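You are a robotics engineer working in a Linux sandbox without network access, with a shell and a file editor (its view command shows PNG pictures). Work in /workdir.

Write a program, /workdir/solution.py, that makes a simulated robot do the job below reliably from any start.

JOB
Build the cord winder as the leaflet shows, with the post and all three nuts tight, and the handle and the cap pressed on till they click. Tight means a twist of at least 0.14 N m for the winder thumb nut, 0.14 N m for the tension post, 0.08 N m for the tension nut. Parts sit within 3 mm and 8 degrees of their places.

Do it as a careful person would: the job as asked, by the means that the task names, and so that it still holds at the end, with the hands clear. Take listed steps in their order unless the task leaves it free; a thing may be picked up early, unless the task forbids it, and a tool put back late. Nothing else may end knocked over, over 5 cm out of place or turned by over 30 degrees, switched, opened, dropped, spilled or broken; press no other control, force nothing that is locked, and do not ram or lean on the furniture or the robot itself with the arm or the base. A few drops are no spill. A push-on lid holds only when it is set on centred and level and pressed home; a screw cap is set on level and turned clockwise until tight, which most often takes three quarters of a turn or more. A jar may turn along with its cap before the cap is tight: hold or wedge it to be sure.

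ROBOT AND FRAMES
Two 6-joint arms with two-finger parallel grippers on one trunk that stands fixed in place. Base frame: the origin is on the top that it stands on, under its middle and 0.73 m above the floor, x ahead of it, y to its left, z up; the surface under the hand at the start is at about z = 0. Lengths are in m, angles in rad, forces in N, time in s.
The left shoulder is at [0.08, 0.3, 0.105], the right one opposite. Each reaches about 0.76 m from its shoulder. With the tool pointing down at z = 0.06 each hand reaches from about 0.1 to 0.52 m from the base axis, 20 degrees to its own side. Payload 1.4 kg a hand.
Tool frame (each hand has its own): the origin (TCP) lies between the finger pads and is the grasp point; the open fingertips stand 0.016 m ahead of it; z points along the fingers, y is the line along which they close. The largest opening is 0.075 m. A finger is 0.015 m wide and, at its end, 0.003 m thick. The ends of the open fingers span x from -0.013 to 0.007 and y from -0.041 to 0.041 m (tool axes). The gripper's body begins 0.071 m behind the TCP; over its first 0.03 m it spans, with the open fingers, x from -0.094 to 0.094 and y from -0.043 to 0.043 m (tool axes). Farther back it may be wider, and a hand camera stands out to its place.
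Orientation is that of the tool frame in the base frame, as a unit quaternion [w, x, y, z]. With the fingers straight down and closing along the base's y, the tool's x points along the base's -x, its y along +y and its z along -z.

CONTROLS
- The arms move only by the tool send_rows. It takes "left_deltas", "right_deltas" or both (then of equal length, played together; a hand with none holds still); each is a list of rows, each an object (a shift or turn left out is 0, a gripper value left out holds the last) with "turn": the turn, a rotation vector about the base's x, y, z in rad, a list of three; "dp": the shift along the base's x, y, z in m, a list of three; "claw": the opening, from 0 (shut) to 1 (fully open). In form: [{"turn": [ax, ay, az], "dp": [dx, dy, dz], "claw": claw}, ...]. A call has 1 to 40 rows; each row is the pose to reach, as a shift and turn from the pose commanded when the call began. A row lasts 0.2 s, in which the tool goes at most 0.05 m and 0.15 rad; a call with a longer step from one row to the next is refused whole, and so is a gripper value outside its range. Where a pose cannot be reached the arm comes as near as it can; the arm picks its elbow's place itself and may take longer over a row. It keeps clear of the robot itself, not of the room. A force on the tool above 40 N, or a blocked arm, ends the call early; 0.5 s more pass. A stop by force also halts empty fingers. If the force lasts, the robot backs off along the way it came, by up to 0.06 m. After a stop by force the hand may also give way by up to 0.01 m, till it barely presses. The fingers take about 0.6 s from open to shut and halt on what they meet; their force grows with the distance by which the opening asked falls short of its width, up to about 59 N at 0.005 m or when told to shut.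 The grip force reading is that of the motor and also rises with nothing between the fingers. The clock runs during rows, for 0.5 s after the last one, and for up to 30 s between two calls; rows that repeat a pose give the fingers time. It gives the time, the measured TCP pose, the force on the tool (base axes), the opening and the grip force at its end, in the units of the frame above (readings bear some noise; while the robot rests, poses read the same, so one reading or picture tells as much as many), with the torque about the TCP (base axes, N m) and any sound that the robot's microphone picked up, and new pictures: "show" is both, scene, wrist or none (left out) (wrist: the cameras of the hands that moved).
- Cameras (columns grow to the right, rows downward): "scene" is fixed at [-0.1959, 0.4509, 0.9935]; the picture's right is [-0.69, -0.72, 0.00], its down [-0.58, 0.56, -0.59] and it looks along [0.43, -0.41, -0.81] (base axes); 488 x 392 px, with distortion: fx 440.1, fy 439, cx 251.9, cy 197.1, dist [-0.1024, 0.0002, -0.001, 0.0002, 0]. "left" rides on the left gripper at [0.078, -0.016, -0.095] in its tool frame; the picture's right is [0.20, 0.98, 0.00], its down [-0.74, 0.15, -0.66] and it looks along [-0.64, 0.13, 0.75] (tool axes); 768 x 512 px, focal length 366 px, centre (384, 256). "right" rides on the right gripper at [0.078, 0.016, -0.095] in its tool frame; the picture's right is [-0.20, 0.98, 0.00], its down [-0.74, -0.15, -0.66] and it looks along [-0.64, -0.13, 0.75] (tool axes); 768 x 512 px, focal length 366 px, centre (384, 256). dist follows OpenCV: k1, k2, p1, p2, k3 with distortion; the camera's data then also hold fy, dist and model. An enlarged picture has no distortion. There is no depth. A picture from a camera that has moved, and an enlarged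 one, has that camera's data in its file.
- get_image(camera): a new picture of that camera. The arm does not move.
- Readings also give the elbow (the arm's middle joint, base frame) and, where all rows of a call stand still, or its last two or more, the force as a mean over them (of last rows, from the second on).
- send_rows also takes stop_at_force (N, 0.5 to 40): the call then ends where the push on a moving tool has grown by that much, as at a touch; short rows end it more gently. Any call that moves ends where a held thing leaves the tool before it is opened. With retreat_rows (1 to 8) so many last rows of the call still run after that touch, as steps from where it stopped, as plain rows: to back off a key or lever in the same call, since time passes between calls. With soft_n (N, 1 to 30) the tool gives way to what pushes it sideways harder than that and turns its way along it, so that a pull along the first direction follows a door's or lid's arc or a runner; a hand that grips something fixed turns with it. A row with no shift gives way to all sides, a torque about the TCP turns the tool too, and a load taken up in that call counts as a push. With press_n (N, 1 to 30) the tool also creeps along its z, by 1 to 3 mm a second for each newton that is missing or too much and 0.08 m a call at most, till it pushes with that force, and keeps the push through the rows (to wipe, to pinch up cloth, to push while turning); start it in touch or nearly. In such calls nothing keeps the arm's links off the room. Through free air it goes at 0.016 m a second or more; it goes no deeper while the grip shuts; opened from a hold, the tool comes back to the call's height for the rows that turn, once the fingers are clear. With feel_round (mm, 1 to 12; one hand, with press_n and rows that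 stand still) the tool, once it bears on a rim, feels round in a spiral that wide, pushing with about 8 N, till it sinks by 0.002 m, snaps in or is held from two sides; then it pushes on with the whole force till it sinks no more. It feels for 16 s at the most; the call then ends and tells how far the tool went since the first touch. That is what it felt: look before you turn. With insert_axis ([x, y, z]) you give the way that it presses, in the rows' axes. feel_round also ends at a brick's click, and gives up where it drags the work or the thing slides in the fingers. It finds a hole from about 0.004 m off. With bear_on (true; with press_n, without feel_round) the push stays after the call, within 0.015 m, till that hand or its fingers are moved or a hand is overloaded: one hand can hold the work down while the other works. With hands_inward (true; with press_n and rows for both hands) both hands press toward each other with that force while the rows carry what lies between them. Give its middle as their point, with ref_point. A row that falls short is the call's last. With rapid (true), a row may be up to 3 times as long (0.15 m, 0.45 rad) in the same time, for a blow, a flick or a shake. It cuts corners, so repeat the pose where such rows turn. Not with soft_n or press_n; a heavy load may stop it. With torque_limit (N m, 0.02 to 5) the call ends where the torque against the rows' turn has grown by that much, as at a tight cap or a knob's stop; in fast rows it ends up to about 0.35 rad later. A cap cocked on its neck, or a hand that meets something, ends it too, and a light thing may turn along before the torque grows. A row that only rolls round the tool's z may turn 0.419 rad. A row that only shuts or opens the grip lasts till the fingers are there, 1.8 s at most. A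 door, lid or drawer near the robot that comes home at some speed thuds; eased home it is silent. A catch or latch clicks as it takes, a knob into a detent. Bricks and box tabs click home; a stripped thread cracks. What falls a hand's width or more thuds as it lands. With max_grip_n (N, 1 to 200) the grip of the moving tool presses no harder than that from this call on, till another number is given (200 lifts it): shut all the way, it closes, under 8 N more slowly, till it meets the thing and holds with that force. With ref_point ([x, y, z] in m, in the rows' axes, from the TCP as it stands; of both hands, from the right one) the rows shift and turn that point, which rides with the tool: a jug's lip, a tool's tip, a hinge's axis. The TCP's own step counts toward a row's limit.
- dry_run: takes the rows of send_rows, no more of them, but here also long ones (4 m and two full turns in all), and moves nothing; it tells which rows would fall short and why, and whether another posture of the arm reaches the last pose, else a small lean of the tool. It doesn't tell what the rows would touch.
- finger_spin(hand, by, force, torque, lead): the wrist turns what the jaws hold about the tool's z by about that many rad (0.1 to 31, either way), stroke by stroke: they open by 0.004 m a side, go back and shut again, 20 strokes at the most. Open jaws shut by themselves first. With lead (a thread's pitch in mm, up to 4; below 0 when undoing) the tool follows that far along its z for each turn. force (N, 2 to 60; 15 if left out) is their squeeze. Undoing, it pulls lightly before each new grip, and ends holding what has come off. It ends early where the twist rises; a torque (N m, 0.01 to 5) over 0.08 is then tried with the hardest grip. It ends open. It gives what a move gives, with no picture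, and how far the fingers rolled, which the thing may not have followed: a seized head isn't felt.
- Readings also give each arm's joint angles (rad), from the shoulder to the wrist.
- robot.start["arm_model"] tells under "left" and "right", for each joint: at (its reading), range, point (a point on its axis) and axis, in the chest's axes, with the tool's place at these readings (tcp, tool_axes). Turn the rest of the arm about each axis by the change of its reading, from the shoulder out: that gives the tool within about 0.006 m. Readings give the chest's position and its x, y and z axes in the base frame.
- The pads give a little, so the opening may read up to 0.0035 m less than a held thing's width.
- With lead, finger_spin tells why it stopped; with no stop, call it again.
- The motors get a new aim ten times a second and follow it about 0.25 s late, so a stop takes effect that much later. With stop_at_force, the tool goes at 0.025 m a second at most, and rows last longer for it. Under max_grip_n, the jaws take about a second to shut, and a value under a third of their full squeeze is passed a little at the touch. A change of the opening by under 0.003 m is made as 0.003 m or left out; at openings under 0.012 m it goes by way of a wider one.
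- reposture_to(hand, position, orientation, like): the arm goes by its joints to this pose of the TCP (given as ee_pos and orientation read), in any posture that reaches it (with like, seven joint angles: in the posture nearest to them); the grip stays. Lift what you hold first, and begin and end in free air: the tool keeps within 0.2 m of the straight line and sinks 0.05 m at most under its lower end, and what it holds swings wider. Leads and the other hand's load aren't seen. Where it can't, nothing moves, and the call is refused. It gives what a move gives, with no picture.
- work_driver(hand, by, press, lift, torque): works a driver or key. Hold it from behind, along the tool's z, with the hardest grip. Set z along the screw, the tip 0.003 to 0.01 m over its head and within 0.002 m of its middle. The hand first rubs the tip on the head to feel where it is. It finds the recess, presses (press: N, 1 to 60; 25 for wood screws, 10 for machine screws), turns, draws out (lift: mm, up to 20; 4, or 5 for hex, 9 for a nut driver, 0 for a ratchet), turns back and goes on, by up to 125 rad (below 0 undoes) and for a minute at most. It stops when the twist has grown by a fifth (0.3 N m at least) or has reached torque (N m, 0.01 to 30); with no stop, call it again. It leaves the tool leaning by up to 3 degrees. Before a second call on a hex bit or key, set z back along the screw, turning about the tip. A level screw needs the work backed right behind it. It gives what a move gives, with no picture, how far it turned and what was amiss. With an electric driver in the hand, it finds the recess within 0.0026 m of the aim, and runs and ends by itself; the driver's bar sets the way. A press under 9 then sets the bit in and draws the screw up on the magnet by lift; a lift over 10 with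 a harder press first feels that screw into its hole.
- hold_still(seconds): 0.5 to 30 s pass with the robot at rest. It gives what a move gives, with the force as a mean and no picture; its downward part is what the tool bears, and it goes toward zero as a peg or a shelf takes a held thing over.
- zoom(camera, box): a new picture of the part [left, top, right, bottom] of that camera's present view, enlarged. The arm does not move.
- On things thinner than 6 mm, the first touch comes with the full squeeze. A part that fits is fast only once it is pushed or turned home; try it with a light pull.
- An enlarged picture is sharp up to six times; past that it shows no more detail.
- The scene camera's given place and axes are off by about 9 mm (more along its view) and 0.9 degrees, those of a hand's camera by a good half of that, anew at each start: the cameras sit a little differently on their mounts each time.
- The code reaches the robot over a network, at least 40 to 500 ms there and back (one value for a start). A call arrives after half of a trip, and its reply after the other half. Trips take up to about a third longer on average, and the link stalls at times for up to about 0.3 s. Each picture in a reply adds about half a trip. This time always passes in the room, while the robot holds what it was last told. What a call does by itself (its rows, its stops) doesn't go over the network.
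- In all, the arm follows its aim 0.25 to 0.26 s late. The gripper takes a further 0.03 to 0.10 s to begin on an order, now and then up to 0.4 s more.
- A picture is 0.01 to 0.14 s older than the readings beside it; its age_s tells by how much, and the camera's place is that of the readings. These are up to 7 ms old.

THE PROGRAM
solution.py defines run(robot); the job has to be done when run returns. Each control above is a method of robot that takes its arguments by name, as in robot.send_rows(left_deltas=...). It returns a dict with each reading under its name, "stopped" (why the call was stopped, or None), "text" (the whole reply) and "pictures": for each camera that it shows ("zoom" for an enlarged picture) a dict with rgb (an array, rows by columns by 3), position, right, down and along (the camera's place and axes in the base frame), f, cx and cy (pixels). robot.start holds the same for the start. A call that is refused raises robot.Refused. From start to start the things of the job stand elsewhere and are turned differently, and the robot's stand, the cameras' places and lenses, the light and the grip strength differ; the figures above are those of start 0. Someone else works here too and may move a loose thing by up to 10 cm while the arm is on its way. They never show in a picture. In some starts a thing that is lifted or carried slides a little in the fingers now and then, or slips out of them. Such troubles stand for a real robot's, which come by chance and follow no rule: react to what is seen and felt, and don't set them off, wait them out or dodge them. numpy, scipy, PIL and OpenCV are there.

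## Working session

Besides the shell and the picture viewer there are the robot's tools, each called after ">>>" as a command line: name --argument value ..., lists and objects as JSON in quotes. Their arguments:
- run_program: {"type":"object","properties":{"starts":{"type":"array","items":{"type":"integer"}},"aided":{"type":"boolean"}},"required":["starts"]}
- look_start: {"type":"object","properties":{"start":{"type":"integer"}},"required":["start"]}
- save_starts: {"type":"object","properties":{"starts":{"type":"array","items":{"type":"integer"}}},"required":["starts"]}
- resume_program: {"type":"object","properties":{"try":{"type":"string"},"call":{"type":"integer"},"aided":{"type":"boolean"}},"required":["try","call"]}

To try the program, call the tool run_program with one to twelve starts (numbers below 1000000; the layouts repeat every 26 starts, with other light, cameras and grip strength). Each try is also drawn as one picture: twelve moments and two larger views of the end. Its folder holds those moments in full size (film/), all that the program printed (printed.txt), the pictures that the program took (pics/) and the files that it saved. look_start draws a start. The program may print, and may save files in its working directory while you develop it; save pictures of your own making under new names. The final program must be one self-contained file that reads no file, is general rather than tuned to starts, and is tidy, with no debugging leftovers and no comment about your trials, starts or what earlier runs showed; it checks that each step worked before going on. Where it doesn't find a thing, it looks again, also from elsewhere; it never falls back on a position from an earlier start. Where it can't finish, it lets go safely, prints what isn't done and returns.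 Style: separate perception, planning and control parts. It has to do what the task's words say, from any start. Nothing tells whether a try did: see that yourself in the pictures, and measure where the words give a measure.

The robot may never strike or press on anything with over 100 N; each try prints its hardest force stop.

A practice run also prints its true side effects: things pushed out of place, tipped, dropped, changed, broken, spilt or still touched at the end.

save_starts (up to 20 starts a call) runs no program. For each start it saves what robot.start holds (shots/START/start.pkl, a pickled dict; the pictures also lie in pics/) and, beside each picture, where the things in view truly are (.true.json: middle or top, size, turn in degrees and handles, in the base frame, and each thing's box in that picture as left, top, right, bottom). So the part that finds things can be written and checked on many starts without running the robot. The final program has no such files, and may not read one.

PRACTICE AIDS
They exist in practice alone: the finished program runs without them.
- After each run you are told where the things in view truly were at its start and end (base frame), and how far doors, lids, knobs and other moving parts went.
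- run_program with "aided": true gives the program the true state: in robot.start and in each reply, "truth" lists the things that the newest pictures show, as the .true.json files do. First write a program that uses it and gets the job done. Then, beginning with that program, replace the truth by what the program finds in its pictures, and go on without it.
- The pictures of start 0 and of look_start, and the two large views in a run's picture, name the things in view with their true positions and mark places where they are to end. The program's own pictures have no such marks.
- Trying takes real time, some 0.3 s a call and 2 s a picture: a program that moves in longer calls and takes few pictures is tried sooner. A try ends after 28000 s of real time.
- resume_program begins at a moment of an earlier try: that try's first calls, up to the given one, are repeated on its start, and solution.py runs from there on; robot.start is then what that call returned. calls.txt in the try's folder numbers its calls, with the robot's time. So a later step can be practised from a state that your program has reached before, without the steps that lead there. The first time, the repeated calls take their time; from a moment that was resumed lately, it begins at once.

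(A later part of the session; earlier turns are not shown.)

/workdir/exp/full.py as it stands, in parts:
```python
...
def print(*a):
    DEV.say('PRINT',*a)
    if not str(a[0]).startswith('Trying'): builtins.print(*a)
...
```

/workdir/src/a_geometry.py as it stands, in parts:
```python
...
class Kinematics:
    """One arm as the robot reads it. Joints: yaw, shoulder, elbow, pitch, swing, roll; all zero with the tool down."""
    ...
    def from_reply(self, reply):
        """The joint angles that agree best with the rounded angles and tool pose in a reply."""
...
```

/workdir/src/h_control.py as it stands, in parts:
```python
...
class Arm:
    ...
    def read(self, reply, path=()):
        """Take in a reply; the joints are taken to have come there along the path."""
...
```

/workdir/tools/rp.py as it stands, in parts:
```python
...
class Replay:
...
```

```bash
cd /workdir && cat src/f_finding.py; cat tools/rp.py
```

```text
# ======================================================================================
# Perception: finding the fixtures and the parts
# ======================================================================================

SEARCH_GRID = Grid(5 * MM)


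class Thing:
    """A shape at a place in the world; a part has a kind, too."""

    def __init__(self, mesh, T, kind=None):
        self.mesh, self.pose, self.kind = mesh, T, kind

    @property
    def middle(self):
        return apply(self.pose, self.mesh.centre)


def hiding(view, things, point, radius):
    """The hand and the things that may hide something within a radius of a point, with their poses in the camera's axes."""
    eye, back = view.camera[:3, 3], inv(view.camera)
    sight = np.linspace(point, eye, 24)
    real = [thing for thing in things if thing.mesh not in (LOW_THINGS, TALL_THINGS)]
    near = [thing for thing in real if thing.mesh.distance(apply(inv(thing.pose), sight)).min() < radius + 8 * MM]
    return view.hand_parts + [(thing.mesh, back @ thing.pose) for thing in near]


def tone_slopes(view, weights, z):
    """Seen from above, which way a mix of the tones rises at each cell, with a length of at most one."""
    clear = ~view.hand_mask(view.picture, 8)
    tone = view.from_above(cv2.blur(view.picture.tones() @ np.float32(weights), (3, 3)), SEARCH_GRID, z)
    known = cv2.erode(view.from_above(clear.astype(np.float32), SEARCH_GRID, z), np.ones((5, 5))) > 0.99
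    slopes = np.array(np.gradient(cv2.GaussianBlur(tone, (0, 0), 1.2)))
    return slopes / np.sqrt((slopes ** 2).sum(0) + 0.02 ** 2) * known, known


def outline_search(views, sides, weights, z, yaws, count):
    """The likeliest level poses of a thing whose sides, each two ends and a weight, have more of a tone to their left."""
    slopes, known = (sum(part) for part in zip(*(tone_slopes(view, weights, z) for view in views)))
    slopes = (slopes / np.maximum(known, 1)).astype(np.float32)
    points = np.vstack([np.linspace(a, b, int(np.linalg.norm(np.subtract(b, a)) / 2)) * MM for a, b, _ in sides])
    lefts = np.vstack([np.tile(weight * unit([a[1] - b[1], b[0] - a[0]]), (int(np.linalg.norm(np.subtract(b, a)) / 2), 1))
                       for a, b, weight in sides])
    half = int(np.linalg.norm(points, axis=1).max() / SEARCH_GRID.pitch) + 2
    found = []
    for yaw in yaws:
        R = rot(yaw * EZ)[:2, :2]
        kernels = np.zeros((2 * half + 1, 2 * half + 1, 2), np.float32)
        np.add.at(kernels, tuple(np.round(points @ R.T / SEARCH_GRID.pitch).astype(int).T + half), lefts @ R.T)
        score = sum(cv2.filter2D(slopes[i], -1, kernels[..., i], borderType=cv2.BORDER_CONSTANT) for i in range(2))
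        cell = np.unravel_index(score.argmax(), score.shape)
        found.append((score[cell] / len(points), upright(SEARCH_GRID.x[cell], SEARCH_GRID.y[cell], 0, yaw)))
    return sorted(found, key=lambda item: -item[0])[:count]


def box_sides(half_x, half_y):
    corners = [(half_x, half_y), (-half_x, half_y), (-half_x, -half_y), (half_x, -half_y)]
    return [(corners[i - 1], corners[i], 1) for i in range(4)]


def fit_in_view(view, mesh, place, spread, reaches, picture=None, others=(), count=400):
    """Fit a mesh that is thought to be at a place in the world; spread is in the camera's axes."""
    T = inv(view.camera) @ place
    return fit_edges(picture or view.picture, mesh, T, T, spread, [*view.hand_parts, *others], reaches, count)


def find_plate(view):
    """The plate's fit in a view whose pose may be off by some degrees, or None."""
    spread = in_axes(view.camera[:3, :3].T, spread_of(20 * MM, 4 * DEG))
    middle = pose([-PLATE.centre[0], 0, 0])
    places = outline_search([view], box_sides(142.7, 47.9), [0, 0, -1], PLATE_TOP * MM, np.arange(0, 180, 4) * DEG, 2)
    fits = [fit_in_view(view, PLATE, place @ upright(0, 0, 0, turn) @ middle, spread, (16, 12, 8, 5, 3, 2, 2), count=600)
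            for score, place in places for turn in (0, np.pi) if score > 0.2]
    return max((fit for fit in fits if fit.support > 0.55 and fit.visible > 0.5),
               key=lambda fit: fit.support * fit.visible, default=None)


def sight_plate(calibration, view, others=()):
    """Improve the calibration with the plate's edges in a view. Tells whether they were found."""
    plate = calibration.plate
    doubt = None if plate is None else calibration.doubt(view, plate[:3, 3])
    if doubt is None or np.trace(doubt[:3, :3]) > (9 * MM) ** 2:
        fit = find_plate(view)
        if fit is not None and plate is not None:
            miss = difference(fit.pose, inv(view.camera) @ plate)
            fit = fit if miss @ np.linalg.solve(doubt + spread_of(4 * MM, DEG), miss) < 40 else None
    else:
        pixels = 3 * np.sqrt(np.trace(doubt[:2, :2])) * view.picture.f / np.linalg.norm(plate[:3, 3] - view.camera[:3, 3])
        reaches = np.geomspace(np.clip(pixels, 5, 18), 2, 5)
        fit = fit_in_view(view, PLATE, plate, 9 * doubt, reaches, others=others, count=800)
    if fit is None or fit.support < 0.5 or fit.visible < 0.15:
        return False
    calibration.add(view, fit)
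    return True


def find_board(views):
    """The board's pose, or None."""
    best, most = None, 0.0
    for score, place in outline_search(views, box_sides(92.3, 112.7), [0, 1, 1], BOARD_TOP * MM, np.arange(0, 180, 4) * DEG, 3):
        for view in sorted(views, key=lambda view: np.linalg.norm(view.pixels(place[:3, 3]) - view.picture.centre))[:3]:
            spread = in_axes(view.camera[:3, :3].T, spread_of([10 * MM, 10 * MM, 3 * MM], [0.5 * DEG, 0.5 * DEG, 4 * DEG]))
            fits = [fit_in_view(view, BOARD, place @ upright(0, 0, 0, turn), spread, (12, 8, 5, 3, 2, 2), count=600)
                    for turn in (0, np.pi)]
            fit = max(fits, key=lambda fit: fit.support)
            if score > 0.15 and fit.support > 0.4 and fit.visible > 0.6 and fit.support * fit.visible > most:
                best, most = view.camera @ fit.pose, fit.support * fit.visible
    return None if best is None else upright(*best[:2, 3], 0, azimuth(best[:3, 0]))


def find_leaflet(views):
    """The pose of the leaflet's stand, from its white face against the table, or None."""
    rim = np.array([(x, 0, 0, 1) for x in np.linspace(-195, 195, 14)]
                   + [(side * 211, y, -side, 0) for side in (1, -1) for y in np.linspace(20, 160, 5)])
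    images = [(view, view.picture.tones() @ np.float32([1, 0, -2]), view.hand_mask(view.picture, 8)) for view in views]

    def scores(places, offset):
        poses = hinged(twist(EZ), places[:, 2])
        poses[:, :2, 3] = places[:, :2]
        pairs = np.vstack([np.c_[rim[:, :2] + sign * offset * rim[:, 2:], np.zeros(len(rim))] for sign in (1, -1)]) * MM
        points = apply_each(poses @ LEAFLET_FACE, pairs).astype(np.float32)
        total, count = 0.0, 1e-3
        for view, whiteness, hand in images:
            pixels = view.pixels(points)
            u, v = np.clip(pixels, 0, view.picture.bounds[1]).astype(int).transpose(2, 0, 1)
            seen = np.logical_and(*np.split(view.picture.contains(pixels) & ~hand[v, u], 2, axis=1))
            total = total + seen * np.tanh(np.subtract(*np.split(whiteness[v, u], 2, axis=1)) / 0.4)
            count = count + seen
        return (total / np.maximum(count, 1)).mean(1)

    found = []
    for yaw in np.arange(-155, -24, 5) * DEG:
        places = lattice(np.arange(0.3, 0.8, 0.02), np.arange(-0.5, 0.5, 0.02), [yaw])
        merit = scores(places, 20)
        found.append((merit.max(), places[merit.argmax()]))
    refined = []
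    for _, place in sorted(found, key=lambda item: -item[0])[:4]:
        for offset in (12, 6, 4):
            steps = np.linspace(-1.5, 1.5, 7) * offset
            places = place + lattice(steps * MM, steps * MM, steps * 0.25 * DEG)
            merit = scores(places, offset)
            place = places[merit.argmax()]
        refined.append((merit.max(), place))
    merit, (x, y, yaw) = max(refined, key=lambda item: item[0])
    return upright(x, y, 0, yaw) if merit > 0.4 else None


def coarse_pitch(mesh):
    return np.clip(mesh.size / 34, 0.25 * MM, 0.9 * MM)


def fit_closely(picture, mesh, T, prior, spread, others):
    """Fit a part whose pose T is right within about two millimetres; all is in the camera's axes."""
    for pitch, reaches in ((coarse_pitch(mesh), (6, 4, 3)), (coarse_pitch(mesh) / 2.4, (5, 3.5, 2.5, 2.5))):
        window = picture.around(apply(T, mesh.centre), mesh.size + 10 * pitch, pitch)
        fit = fit_edges(window, mesh, T, prior, spread, others, reaches, 300)
        T = fit.pose
    return fit


def turns_to_try(kind, T):
    """The turns about the vertical that give a part in the pose T a new look."""
    if abs(T[2, 2]) > 0.98:
        steps = {0: 1, 18: 4, 60: 8, 180: 16, 360: 56}[round(kind.period / DEG)]
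        return np.arange(steps) * kind.period / steps
    steps = 2 * int(np.clip(kind.height / MM / 1.8, 8, 40))
    return full_circle(steps)[:steps // 2 if kind.reversible else steps]


def level_under(things, point):
    """The height of the plate or the board at a point, or else of the table."""
    for mesh, top in ((PLATE, PLATE_TOP), (BOARD, BOARD_TOP)):
        for thing in things:
            if thing.mesh is mesh and mesh.distance(apply(inv(thing.pose), [[*point[:2], 5 * MM]]))[0] < 0:
                return top * MM
    return 0.0


def ground_of(part, things):
    """The height of what a part lies on; under a disc on its peg that is the board."""
    bottom = part.kind.bottom(part.pose)
    return max(min(level_under(things, part.middle), bottom), bottom - 10 * MM)


def holders_near(things, kind, point, radius):
    """The poses in which the board's holders near a point keep a part of a kind."""
    poses = [thing.pose @ T for thing in things if thing.mesh is BOARD for held, T in HOLDERS if held is kind]
    return [T for T in poses if np.linalg.norm((T[:3, 3] - point)[:2]) < radius]


def along_sight(view, T, point, rise):
    """T moved along the line of sight through a point till it lies higher by rise."""
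    sight = point - view.camera[:3, 3]
    return shifted(T, sight * rise / min(sight[2], -0.02))


def resting_guesses(view, kind, point, things):
    """For each way to rest, the poses that a part could have with its middle on the line of sight through a point."""
    for rest in kind.rests:
        T = shifted(rest, point - apply(rest, kind.mesh.centre))
        raised = along_sight(view, T, point, BOARD_TOP * MM - kind.bottom(T))
        T = along_sight(view, T, point, level_under(things, apply(raised, kind.mesh.centre)) - kind.bottom(T))
        yield hinged(twist(EZ, apply(T, kind.mesh.centre)), turns_to_try(kind, T)) @ T
    for T in holders_near(things, kind, point, 20 * MM):
        yield [T]


def leaning_guesses(view, kind, point, things):
    """The same for a part that is propped up by something else."""
    for tilt in np.array([16, 32, 48, 70, 110, 132, 148, 164][:4 if kind.reversible else 8]) * DEG:
        T = pose(rotation=rot(tilt * EX))
        T = shifted(T, point - apply(T, kind.mesh.centre))
        T = along_sight(view, T, point, level_under(things, point) - kind.bottom(T))
        yield hinged(twist(EZ, apply(T, kind.mesh.centre)), full_circle(int(8 + 16 * np.sin(tilt)))) @ T


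def at_rest(view, kind, T, things):
    """The resting pose that is next to T as the view sees it, or None."""
    down, middle = -T[2, :3], apply(T, kind.mesh.centre)
    holders = [H for H in holders_near(things, kind, middle, 7 * MM) if H[:3, 2] @ T[:3, 2] > 0.9]
    rest = holders[0] if holders else min(kind.rests, key=lambda rest: kind.apart(down, -rest[2, :3]))
    if kind.apart(down, -rest[2, :3]) > 10 * DEG:
        return None
    face = -rest[2, :3]
    if not kind.sides:
        face = np.r_[unit(down[:2]) * np.linalg.norm(face[:2]), abs(face[2]) * np.sign(down[2]) if kind.reversible else face[2]]
    T = turned(T, swing_between(T[:3, :3] @ face, -EZ), middle)
    raised = along_sight(view, T, middle, BOARD_TOP * MM - kind.bottom(T))
    levels = [kind.bottom(rest)] if holders else [level_under(things, p) for p in (apply(raised, kind.mesh.centre), middle)]
    level = min(levels, key=lambda level: abs(level - kind.bottom(T)))
    return along_sight(view, T, middle, level - kind.bottom(T))


def sunk(kind, T, things):
    """How deep a part would be in the table, the plate or the board."""
    skin = apply(T, kind.skin[:, :3])
    fixtures = [thing for thing in things if thing.mesh in (PLATE, BOARD)]
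    return -min([kind.bottom(T)] + [thing.mesh.distance(apply(inv(thing.pose), skin)).min() for thing in fixtures])


def bore_contrast(picture, kind, T):
    """How uneven the end that faces the camera looks, and how squarely it faces it."""
    facing = -T[:3, 2] @ unit(T[:3, 3])
    spots = np.vstack([ring(radius, (facing > 0) * kind.height / MM, 16) for radius in (1, 2.2, 3.4, 5, 6)]) * MM
    lightness = np.log(sample(cv2.GaussianBlur(picture.rgb, (0, 0), 2), picture.project(apply(T, spots))).sum(-1) + 15.0)
    plane = np.c_[spots[:, :2], np.ones(len(spots))]
    return np.std(lightness - plane @ np.linalg.lstsq(plane, lightness, rcond=None)[0]), facing


def fit_part(view, picture, kind, T, things):
    """Fit a part near a pose in the world, resting on level ground unless the picture says otherwise."""
    back, R = inv(view.camera), view.camera[:3, :3].T
    others = hiding(view, things, apply(T, kind.mesh.centre), kind.mesh.size)
    fit = fit_closely(picture, kind.mesh, back @ T, back @ T, spread_of(8 * MM, 12 * DEG), others)
    fit.evidence -= 0.15 * abs(fit.evidence)
    found = view.camera @ fit.pose
    rest, depth = at_rest(view, kind, found, things), sunk(kind, found, things)
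    sunken = depth > 2 * MM
    if rest is None and not sunken:
        return fit
    leeway = 12 * DEG if rest is None else 0.6 * DEG
    rest = along_sight(view, found, apply(found, kind.mesh.centre), depth) if rest is None else rest
    spread = in_axes(R, spread_of([5 * MM, 5 * MM, 0.5 * MM], [leeway, leeway, 10 * DEG]))
    level = fit_closely(picture, kind.mesh, back @ rest, back @ rest, spread, others)
    level.evidence -= abs(level.evidence) * np.clip((abs(kind.bottom(view.camera @ level.pose) - kind.bottom(rest)) - 2 * MM) / (6 * MM), 0, 1)
    return level if sunken or level.evidence > fit.evidence else fit


def search_part(view, picture, kind, point, radius, things, guesses=resting_guesses):
    """The fits of a part within a radius of a point, the best first."""
    back, mesh, pitch = inv(view.camera), kind.mesh, coarse_pitch(kind.mesh) * 1.3
    window = picture.around(apply(back, point), mesh.size + radius, pitch)
    others = hiding(view, things, point, mesh.size)
    pixels = int(radius * window.f / apply(back, point)[2])
    found = []
    for group in guesses(view, kind, point, things):
        slid = sorted((slide_search(window, mesh, back @ T, pixels, others) for T in group), key=lambda item: -item[0])
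        rivals = [item for item in slid if item[1][:3, 2] @ slid[0][1][:3, 2] < 0]
        found += slid[:1 + (len(slid) > 8)] + rivals[:1]
    found.sort(key=lambda item: -item[0])
    fits = [fit_part(view, picture, kind, view.camera @ T, things) for score, T in found[:6] if score >= 0.6 * found[0][0]]
    for fit in fits if kind.blind else ():
        contrast, facing = bore_contrast(picture, kind, fit.pose)
        if abs(facing) > 0.2 and (contrast > 0.06) != (facing < 0):
            fit.evidence -= 0.6 * abs(fit.evidence)
    return sorted(fits, key=lambda fit: -fit.evidence)


def refit_part(view, picture, part, radius, things, doubt):
    """Fit a part that should be within a radius of where it was, turned much as it was, and as high within a doubt."""
    back, mesh, R = inv(view.camera), part.mesh, view.camera[:3, :3].T
    window = picture.around(apply(back, part.middle), mesh.size + radius, coarse_pitch(mesh) * 1.3)
    pixels, others = int(radius * window.f / apply(back, part.middle)[2]), hiding(view, things, part.middle, mesh.size)
    fits = []
    for rise in (0, -2 * doubt, 2 * doubt):
        T = along_sight(view, part.pose, part.middle, rise)
        slid = slide_search(window, mesh, back @ T, pixels, others)[1]
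        T = back @ shifted(T, apply(view.camera @ slid, mesh.centre) - apply(T, mesh.centre))
        fits.append(fit_closely(picture, mesh, T, T, in_axes(R, spread_of(6 * MM, [1.5 * DEG, 1.5 * DEG, 8 * DEG])), others))
    fit = max(fits, key=lambda fit: fit.support)
    found = view.camera @ fit.pose
    middle = apply(found, mesh.centre)
    error = np.linalg.norm(fit.pose[:3, 3]) * 0.2 * MM / max(part.kind.waists[:, 0].max(), 0.5 * mesh.size)
    DEV.say('  refit sup %.2f' % fit.support, (middle - part.middle) * 1e3, 'doubt %.1f err %.1f' % (doubt * 1e3, error * 1e3))  #DEV
    fit.pose = back @ along_sight(view, found, middle, (part.middle - middle)[2] * error ** 2 / (error ** 2 + doubt ** 2))
    return fit


def fit_seated(view, picture, kind, seat, things, rises=(0,), turns=None):
    """Fit a part that should be on the axis of its seat, about one of the rises over it, and turned in any way."""
    back = inv(view.camera)
    others = hiding(view, things, apply(seat, kind.mesh.centre), kind.mesh.size)
    spread = in_axes(back[:3, :3], spread_of([1.0 * MM, 1.0 * MM, 4 * MM], [1.5 * DEG, 1.5 * DEG, 6 * DEG]))
    if turns is None:
        turns = np.array([0, -6, 6, -12, 12]) * DEG if kind.sides else turns_to_try(kind, seat)
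    guesses = [back @ shifted(T, rise * EZ) for T in spun(seat, turns) for rise in rises]
    window = picture.around(apply(back @ seat, kind.mesh.centre), kind.mesh.size + 8 * MM + max(rises), coarse_pitch(kind.mesh) * 1.3)
    slid = sorted(((*slide_search(window, kind.mesh, T, 4, others), T) for T in guesses), key=lambda item: -item[0])
    fits = [fit_closely(picture, kind.mesh, T, prior, spread, others) for _, T, prior in slid[:3]]
    return max(fits, key=lambda fit: fit.support * min(fit.visible / 0.4, 1))


def fit_load(view, picture, kind, hand):
    """Fit a part between the fingers, given the pose that the hand should have in the part's frame."""
    to_camera = inv(view.arm.mount)

    def fit_near(prior, shift, turn):
        hinge = carry(prior[:3, 3] - apply(to_camera, Grasp.PAD))
        spread = hinge @ in_axes(to_camera[:3, :3], spread_of([shift, 0.3 * MM, shift], [0.5 * DEG, turn, 0.5 * DEG])) @ hinge.T
        spread += in_axes(prior[:3, :3], spread_of(0, [0, 0, 6 * DEG]))
        return fit_closely(picture, kind.mesh, prior, prior, spread, view.hand_parts)

    fit = fit_near(to_camera @ inv(hand), 1.2 * MM, 2 * DEG)
    window = picture.around(apply(fit.pose, kind.mesh.centre), kind.mesh.size + 14 * MM, coarse_pitch(kind.mesh) * 1.3)
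    slips = [to_camera @ shifted(turned(inv(hand), turn * DEG * EY, Grasp.PAD), [x * MM, 0, z * MM])
             for turn, x, z in lattice([-24, -16, -8, 0, 8, 16, 24], [-4, 0, 4], [0, 4])]
    score, T = max((slide_search(window, kind.mesh, T, 4, view.hand_parts, 100) for T in slips), key=lambda item: item[0])
    slipped = fit_near(T, 3 * MM, 5 * DEG)
    return slipped if slipped.support > fit.support + 0.08 else fit
# replay helpers
import sys; sys.path.insert(0,'/workdir/tools')
import dev,numpy as np,glob,pickle,time
dev.one_thread()
np.set_printoptions(suppress=True,linewidth=200,precision=1)
dev.load_src(globals())
class _D:
    def __getattr__(s,k): return lambda *a,**kw:None
DEV=_D()
KBN={k.name:k for k in KIT}
class Replay:
    def __init__(s,run):
        s.run=run if '/' in run else '/workdir/runs/'+run; s.L=dev.read_log(s.run); s.F=dev.pic_files(s.run)
        s.start=s.L[0][3]
        for p in s.start['pictures'].values(): p['rgb']=np.zeros((512,768,3),np.uint8)
        s.views={n:kw for n,name,kw,r,t in s.L if name=='note:view'}
        s.calls={n:(name,kw,r) for n,name,kw,r,t in s.L if not name.startswith('note')}
    def notes(s,tag): return [(n,kw) for n,name,kw,r,t in s.L if name=='note:'+tag]
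    def last_view(s,n,side=None): return max(m for m,v in s.views.items() if m<=n and side in(None,v['side']))
    def arm(s,n,side=None,errors=None):
        v=s.views[s.last_view(n,side)]; A=TrueArm(v['side'],s.start); A.set_errors(v['errors'] if errors is None else errors); A.mount=v['mount']; return A
    def things(s,n):
        return [Thing(KBN[k].mesh,T.astype(float),KBN[k]) if k in KBN else Thing(globals()[k],T.astype(float)) for k,T in s.views[s.last_view(n)]['things']]
    def pic(s,n):
        cam=next(iter(s.calls[n][2]['pictures'])); p=dict(s.calls[n][2]['pictures'][cam]); p['rgb']=cv2.imread(s.F[n,cam])[:,:,::-1].copy(); return Picture(p)
    def view(s,n,errors=None):
        n=s.last_view(n); v=s.views[n]; return View(s.arm(n,errors=errors),v['q'],v['lag'],v['gap'],s.pic(n))
    def hand(s,n,side):
        A=s.arm(n,side); return A.hand(A.kinematics.from_reply(s.calls[n][2]))
def name_of(t): return t.kind.name if t.kind else next(n for n,m in globals().items() if m is t.mesh)
```

```bash
cd /workdir && sed -n '/^class Kinematics/,$p' src/a_geometry.py; cat tools/t13.py; ls tools exp; ls runs | tail -3; ls runs/014 runs/014/*0* | head -40
```

```text
class Kinematics:
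    """One arm as the robot reads it. Joints: yaw, shoulder, elbow, pitch, swing, roll; all zero with the tool down."""

    AXES = np.array([EZ, EY, EY, EY, EX, EZ])
    POINTS = np.array([[0, 0, 0], [0.02, 0, 0], [0.02, 0, 0.264], [0.265, 0, 0.324],
                       [0.265, 0, 0.25], [0.265, 0, 0.25]])
    TWISTS = np.array([twist(axis, point) for axis, point in zip(AXES, POINTS)])
    TOOL = pose([0.221, 0, 0.0837], np.diag([-1.0, 1.0, -1.0]))
    ZERO = np.array([0, 0, 1, 1, 1, 0]) * np.pi / 2
    REAL_JOINTS = [0, 1, 3, 4, 5, 6]

    def __init__(self, side, start):
        model = start["arm_model"][side]
        self.side, self.mirror = side, 1 if side == "left" else -1
        self.signs = np.array([-self.mirror, 1, 1, 1, self.mirror, self.mirror])
        self.origin = np.array([*model["point"][0][:2], start["chest position"][2]])
        limits = (np.array(model["range"])[self.REAL_JOINTS].T - self.ZERO) * self.signs
        self.lower, self.upper = limits.min(0), limits.max(0)

    def from_reply(self, reply):
        """The joint angles that agree best with the rounded angles and tool pose in a reply."""
        q = (np.array(reply[self.side + "_joint angles"])[self.REAL_JOINTS] - self.ZERO) * self.signs
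        w, x, y, z = reply[self.side + "_orientation"]
        read = pose(reply[self.side + "_ee_pos"], Rotation.from_quat([x, y, z, w]).as_matrix())
        weights = np.repeat([6.0, 0.7], 3)
        J = self.jacobian(q) * weights[:, None]
        return q + np.linalg.solve(J.T @ J + np.eye(6), J.T @ (difference(read, self.forward(q)) * weights))

    def links(self, q):
        """How each link has moved from where it is at zero angles."""
        moves = hinged(self.TWISTS, q)
        moves[..., 0, :3, 3] += self.origin
        for i in range(1, 6):
            moves[..., i, :, :] = moves[..., i - 1, :, :] @ moves[..., i, :, :]
        return moves

    def forward(self, q):
        return self.links(q)[..., 5, :, :] @ self.TOOL

    def jacobian(self, q, point=None):
        """The step of a point that rides with the tool, by default the TCP, for a step of each joint."""
        links = self.links(q)
        point = (links[5] @ self.TOOL)[:3, 3] if point is None else point
        axes = np.einsum("nij,nj->ni", links[:, :3, :3], self.AXES)
        pivots = np.einsum("nij,nj->ni", links[:, :3, :3], self.POINTS) + links[:, :3, 3]
        return np.vstack([np.cross(axes, point - pivots).T, axes.T])

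    def inverse(self, T):
        """The elbow-up joint angles for tool poses, not a number where too far; limits are not checked."""
        moved = T @ inv(self.TOOL)
        wrist = moved[..., :3, :3] @ self.POINTS[4] + moved[..., :3, 3] - self.origin
        yaw = azimuth(wrist)
        R = hinged(self.TWISTS[0], -yaw) @ moved
        lean = np.arctan2(R[..., 0, 2], R[..., 2, 2])
        swing = -np.arcsin(np.clip(R[..., 1, 2], -1, 1))
        roll = np.arctan2(R[..., 1, 0], R[..., 1, 1])
        upper, fore, hand = np.diff(self.POINTS[1:5], axis=0)
        x = np.hypot(wrist[..., 0], wrist[..., 1]) - self.POINTS[1, 0] - hand[2] * np.sin(lean)
        z = wrist[..., 2] - hand[2] * np.cos(lean)
        a, b = np.linalg.norm(upper), np.linalg.norm(fore)
        cosine = (x * x + z * z - a * a - b * b) / (2 * a * b)
        bend = np.arccos(np.where(np.abs(cosine) < 0.97, cosine, np.nan))
        shoulder = np.arctan2(x, z) - np.arctan2(b * np.sin(bend), a + b * cosine)
        elbow = bend - np.arctan2(fore[0], fore[2])
        return np.stack([yaw, shoulder, elbow, lean - shoulder - elbow, swing, roll], -1)

    def margin(self, q):
        """How far the nearest joint is from its end."""
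        return np.nan_to_num(np.minimum(q - self.lower, self.upper - q).min(-1), nan=-1.0)
exec(open('/workdir/tools/rp.py').read())
def why(run,n,side):
    R=Replay(run); A=R.arm(n,side); th=R.things(n)
    m=max(k for k in R.calls if k<=n and side+'_joint angles' in (R.calls[k][2] if isinstance(R.calls[k][2],dict) else {}))
    q=A.kinematics.from_reply(R.calls[m][2])
    o=TrueArm('left' if side=='right' else 'right',R.start)
    th.append(Thing(FOLDED_ARM,upright(*o.kinematics.origin[:2])))
    gap=R.calls[m][2][side+'_finger_gap']
    print(run,n,side,'q',np.round(q,2).tolist(),'hand',A.hand(q)[:3,3]*1e3,'margin %.3f'%A.kinematics.margin(q))
    for name,qq in (('here',q),('parked',Rig.PARKED)):
        print('  ',name,[(name_of(t),round(float(Body(A,Room([t]),gap).clearance(qq))*1e3)) for t in th if Body(A,Room([t]),gap).clearance(qq)<0.029][:6])
    return A,th,q,gap
if __name__=='__main__':
    why('014_start3',247,'right'); why('014_start2',1056,'left'); why('014_start2',1143,'left'); why('014_start9',1155,'right'); why('014_start0',1868,'right'); why('014_start6',268,'right'); why('014_start6',268,'left')
exp:
common.py
dry.py
e2.py
e3.py
e4.py
e5.py
e6.py
e7.py
e8.py
full.py
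probe.py
raw.py

tools:
__pycache__
an2.py
an5.py
board0.py
calib0.py
calls.py
chk4.py
crops.py
data.py
dev.py
drift.py
ed.py
fake.py
fingers0.py
fingers1.py
fingers2.py
fric.py
ghosts.py
hdr.py
kin0.py
mont.py
parts0.py
parts1.py
pfit.py
pics.py
plate0.py
plate1.py
plot.py
resid.py
rp.py
s0.py
s1.py
s2.py
s3.py
s4.py
s5.py
s6.py
screw.py
self0.py
self1.py
shapes.py
sheets.py
stiff.py
surv.py
sync.py
t1.py
t10.py
t11.py
t12.py
t13.py
t2.py
t3.py
t4.py
t5.py
t6.py
t7.py
t8.py
t9.py
track.py
useexp.sh
views0.py
viz.py
014_start9
015_start0
015_start1ls: cannot access 'runs/014': No such file or directory
ls: cannot access 'runs/014/*0*': No such file or directory
```

```bash
cd /workdir && cat > tools/keys.py <<'EOF'
exec(open('/workdir/tools/rp.py').read())
import collections,re
C=collections.Counter(); ex={}
for run in sys.argv[1:]:
    R=Replay(run)
    for n,(name,kw,r) in R.calls.items():
        if not isinstance(r,dict): 
            k='EXC '+re.sub(r'[-\d.]+','#',str(r))[:140]; C[k]+=1; ex[k]=(run,n); continue
        for k,v in r.items():
            if k.startswith(('left_','right_')) and not isinstance(v,str) or k in('clock','text','pictures','chest position','chest axes','truth'): continue
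            if k=='stopped' and not v: continue
            kk=name+' '+re.sub(r'[-\d.]+','#',k+' = '+str(v))[:230]; C[kk]+=1; ex[kk]=(run,n)
for k,c in C.most_common(40): print(c,k,ex[k])
EOF
python tools/keys.py 014_start{0..9}; python tools/t13.py
```

```text
5178 send_rows right joints allow a turn about the tool's z of = [#, #] ('014_start9', 1158)
1893 send_rows left joints allow a turn about the tool's z of = [#, #] ('014_start9', 309)
1341 get_image taken =  ('014_start9', 1144)
1158 zoom # times; it has an f, cx and cy of its own =  ('014_start9', 1145)
32 send_rows left hand out of reach, approached as far as the arm can = row # (row #: joint # at its end (# is at the shoulder); short by # m and # rad) ('014_start8', 504)
29 send_rows left hand out of reach, approached as far as the arm can = row # (row #: the arm would meet the robot's body; short by # m and # rad) ('014_start8', 497)
14 send_rows heard = snap ('014_start9', 303)
10 start arm_model = {'left': {'at': [#, #, #, #, #, #, #], 'range': [[#, #], [#, #], [#, #], [#, #], [#, #], [#, #], [#, #]], 'point': [[#, #, #], [#, #, #], [#, #, #], [#, #, #], [#, #, #], [#, #, #], [#, #, #]], 'axis': [[#, #, #], [#,  ('014_start9', 0)
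7 send_rows stopped = stopped in row # (right hand): the held thing left the tool; the commanded pose is now the measured one ('014_start9', 816)
7 send_rows stopped in row # (right hand) = the held thing left the tool; the commanded pose is now the measured one ('014_start9', 816)
7 send_rows left hand out of reach, approached as far as the arm can = row # (row #: joint #, # at its end (# is at the shoulder); short by # m and # rad) ('014_start2', 1095)
4 send_rows left hand out of reach, approached as far as the arm can = row # (row #: the arm would meet the other arm; short by # m and # rad) ('014_start5', 138)
3 send_rows right hand out of reach, approached as far as the arm can = row # (row #: the arm would meet the robot's body; short by # m and # rad) ('014_start9', 433)
2 send_rows right hand out of reach, approached as far as the arm can = row # (row #: the arm can't take that pose from this posture; short by # m and # rad) ('014_start5', 128)
1 send_rows the right forearm leant on something, up to # N =  ('014_start5', 139)
1 send_rows stopped = stopped in row # (left hand): the held thing left the tool; the commanded pose is now the measured one ('014_start8', 1025)
1 send_rows stopped in row # (left hand) = the held thing left the tool; the commanded pose is now the measured one ('014_start8', 1025)
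014_start3 247 right q [2.17, -0.27, 0.74, -0.47, 0.04, -0.34] hand [ -46.7 -184.1   57.1] margin 0.439
   here [('SHOULDER', 14)]
   parked []
014_start2 1056 left q [-2.2, -0.16, 0.1, -0.13, 0.03, 1.95] hand [-138.1   88.7  200.4] margin 0.094
   here []
   parked []
014_start2 1143 left q [-2.31, -1.03, 0.61, -0.05, 0.67, -0.33] hand [108.3 189.9 200.8] margin 0.012
   here [('SHOULDER', 5)]
   parked []
014_start9 1155 right q [0.58, -0.2, 0.74, -0.29, -0.51, -1.89] hand [ 230.5 -242.5   54.7] margin 0.165
   here [('PLATE', 22), ('top flange', 27)]
   parked []
014_start0 1868 right q [2.36, 0.55, -0.24, -0.22, -0.61, 0.38] hand [-109.6   22.8  107.7] margin 0.182
   here []
   parked []
014_start6 268 right q [0.89, 0.48, -0.5, -0.13, -0.73, 0.76] hand [403.7 -87.1 222.8] margin 0.091
   here []
   parked []
014_start6 268 left q [0.0, -0.45, 0.4, -0.1, 0.0, -0.0] hand [201.1 296.3 169.9] margin 0.067
   here []
   parked []
```

```bash
cd /workdir && cat > tools/oor.py <<'EOF'
exec(open('/workdir/tools/rp.py').read())
np.set_printoptions(precision=2)
for run in sys.argv[1:]:
    R=Replay(run); last=-100
    for n,(name,kw,r) in R.calls.items():
        if not isinstance(r,dict): continue
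        for k,v in r.items():
            if 'out of reach' in k or 'leant' in k:
                side='left' if 'left' in k else 'right'
                if n-last>12 or 'other arm' in str(v) or 'leant' in k or 'posture' in str(v):
                    K=Kinematics(side,R.start); O=Kinematics('left' if side=='right' else 'right',R.start)
                    print(run,n,side,k[:30] if 'leant' in k else '',str(v)[:150],K.from_reply(r),'other',O.from_reply(r))
                last=n
print(K.lower,K.upper)
EOF
python tools/oor.py 014_start{0..9} | cut -c1-290; grep -v "riddle\| search \|stroke\|twist \|board sup\|colour" runs/014_start9/log.txt | tail -22 | cut -c1-220
```

```text
014_start0 1122 left  row 7 (row 7: the arm would meet the robot's body; short by 0.013 m and 0.052 rad) [ 2.14 -0.04  0.67 -0.18  0.53  0.12] other [ 0.   -0.45  0.4  -0.1  -0.   -0.  ]
014_start0 1162 left  row 9 (row 9: joint 4 at its end (1 is at the shoulder); short by 0.008 m and 0.122 rad) [-1.27 -0.65  0.29 -0.04 -0.74 -1.7 ] other [ 0.   -0.45  0.4  -0.1   0.   -0.01]
014_start2 1054 left  row 40 (row 40: the arm would meet the robot's body; short by 0.03 m and 0.07 rad) [-2.2  -0.16  0.1  -0.13  0.03  1.95] other [ 0.   -0.45  0.41 -0.11 -0.   -0.  ]
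014_start2 1082 left  row 2 (row 2: the arm would meet the robot's body; short by 0.013 m and 0.017 rad) [-2.22 -0.09 -0.21 -0.05 -0.11  1.92] other [-0.   -0.45  0.4  -0.1  -0.    0.01]
014_start2 1131 left  row 27 (row 27: the arm would meet the robot's body; short by 0.017 m and 0.052 rad) [-2.1  -0.27  0.41 -0.34 -0.05 -0.48] other [ 0.01 -0.44  0.4  -0.1   0.   -0.01]
014_start4 97 right  row 13 (row 13: the arm would meet the robot's body; short by 0.013 m and 0.035 rad) [-1.05 -0.53  0.71 -0.12  0.03 -0.33] other [-0.   -0.45  0.4  -0.1   0.   -0.  ]
014_start4 313 left  row 1 (row 1: the arm would meet the robot's body; short by 0.003 m and 0.0 rad) [-0.64 -0.28  0.77 -0.48 -0.01 -0.34] other [-0.1  -0.38  0.34 -0.12  0.04  0.05]
014_start4 341 left  row 8 (row 8: joint 4 at its end (1 is at the shoulder); short by 0.009 m and 0.017 rad) [-0.8  -0.31  0.17 -0.05  0.34 -1.21] other [-0.1  -0.38  0.34 -0.12  0.04  0.05]
014_start4 426 left  row 29 (row 29: the arm would meet the robot's body; short by 0.004 m and 0.0 rad) [ 0.12 -0.72  0.94 -0.56 -0.38 -0.78] other [-0.1  -0.38  0.34 -0.12  0.04  0.05]
014_start4 470 left  row 2 (row 2: joint 4 at its end (1 is at the shoulder); short by 0.02 m and 0.07 rad) [ 0.52  0.02  0.56 -0.05 -0.41  1.  ] other [-0.1  -0.38  0.34 -0.12  0.04  0.05]
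014_start5 122 right  row 2 (row 2: the arm would meet the robot's body; short by 0.01 m and 0.035 rad) [ 0.29 -0.43  0.7  -0.11  0.3   0.09] other [ 0.   -0.45  0.4  -0.1   0.   -0.  ]
014_start5 126 right  row 24 (row 24: the arm can't take that pose from this posture; short by 0.012 m and 0.035 rad) [ 1.08  1.07 -1.23 -0.27  0.12 -1.51] other [ 0.   -0.45  0.4  -0.1   0.   -0.  ]
014_start5 128 right  row 1 (row 1: the arm can't take that pose from this posture; short by 0.031 m and 0.07 rad) [ 1.08  1.08 -1.25 -0.27  0.12 -1.51] other [ 0.   -0.45  0.4  -0.1   0.   -0.  ]
014_start5 129 left  row 8 (row 8: the arm would meet the other arm; short by 0.005 m and 0.035 rad) [ 0.09 -0.04  0.1  -0.24 -0.03  0.81] other [ 1.08  1.1  -1.29 -0.25  0.12 -1.51]
014_start5 131 left  row 2 (row 2: the arm would meet the other arm; short by 0.01 m and 0.052 rad) [ 0.01 -0.09  0.1  -0.18 -0.02  0.7 ] other [ 1.08  1.1  -1.29 -0.25  0.12 -1.51]
014_start5 132 left  row 1 (row 1: the arm would meet the other arm; short by 0.004 m and 0.122 rad) [ 0.01 -0.09  0.1  -0.18 -0.02  0.7 ] other [ 1.08  1.1  -1.29 -0.25  0.12 -1.51]
014_start5 138 left  row 2 (row 2: the arm would meet the other arm; short by 0.009 m and 0.0 rad) [ 0.01 -0.09  0.1  -0.18 -0.02  0.7 ] other [ 1.08  1.1  -1.29 -0.25  0.12 -1.51]
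014_start5 139 right the right forearm leant on som  [ 1.16  1.12 -1.29 -0.22  0.05 -1.57] other [ 0.01 -0.45  0.5  -0.38  0.    0.3 ]
014_start8 245 left  row 3 (row 3: the arm would meet the robot's body; short by 0.006 m and 0.0 rad) [-1.14 -0.2   0.77 -0.45  0.03 -0.35] other [-0.   -0.44  0.4  -0.1   0.    0.  ]
014_start8 271 left  row 1 (row 1: joint 4 at its end (1 is at the shoulder); short by 0.006 m and 0.035 rad) [-1.25  0.15  0.45 -0.05  0.16 -0.2 ] other [-0.   -0.44  0.4  -0.1   0.    0.  ]
014_start8 457 left  row 11 (row 11: the arm would meet the robot's body; short by 0.002 m and 0.105 rad) [-0.37 -0.35  0.72 -0.18 -0.13 -0.37] other [-0.   -0.45  0.4  -0.1   0.    0.  ]
014_start9 433 right  row 1 (row 1: the arm would meet the robot's body; short by 0.008 m and 0.017 rad) [ 0.61 -0.49  1.02 -0.61  0.09  0.75] other [ 0.01 -0.45  0.4  -0.1   0.   -0.01]
[-2.58 -1.54 -1.54 -3.11 -1.54 -2.06] [ 3.02  2.06  1.48 -0.03  1.54  2.06]
1136  inspect tension spring right [ 238.2 -263.8    7.4] 90/z-0/0.36/1.00 68/z-0/0.35/0.47 68/z-0/0.35/0.47 0/z-0/0.27/-1.71 85/z-0/0.27/-2.00 lead 0.06
1139  inspect tension spring right [ 238.5 -266.6    4.7] 73/z-0/0.29/1.00 50/z-0/0.24/2.45 30/z-1/0.24/2.88 66/z-0/0.21/3.21 90/z-0/0.19/3.47 lead 0.06
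1142  inspect tension spring right [ 238.5 -266.6    4.7] 67/z2/0.39/1.00 94/z2/0.36/0.55 52/z-0/0.26/-1.32 76/z-0/0.24/-1.85 70/z-0/0.24/-1.85 lead 0.06
1142  plan 7.3 ('right', 36) layover
1145   refit sup 0.52 [ 1.6 -4.7 -6.1] doubt 1.2 err 7.9
1149   touch below 1.5 0.68 [ 0.4 -1.   8. ]
1154   closed gap 8.2 of 9.2 [ 1.8  4.8 -1. ] [-0.3 -0.8 -0.4]
1155 PRINT Trying again, as there is no free way for the right arm
1156 PRINT Trying again, as there is no free way for the right arm
1157 PRINT Trying again, as there is no free way for the right arm
1158 PRINT Trying again, as there is no free way for the right arm
1158 PRINT Trying again, as there is no free way for the right arm
1158 PRINT Trying again, as there is no free way for the right arm
1158 PRINT Trying again, as there is no free way for the right arm
1158 PRINT Trying again, as there is no free way for the right arm
1158 PRINT Trying again, as there is no free way for the right arm
1158 PRINT Trying again, as there is no free way for the right arm
1158 PRINT Trying again, as there is no free way for the right arm
1158 PRINT Trying again, as there is no free way for the right arm
1158 PRINT Trying again, as there is no free way for the right arm
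1158 PRINT Trying again, as there is no free way for the right arm
1158 PRINT Not done: tension spring, cord guide, tension nut
```

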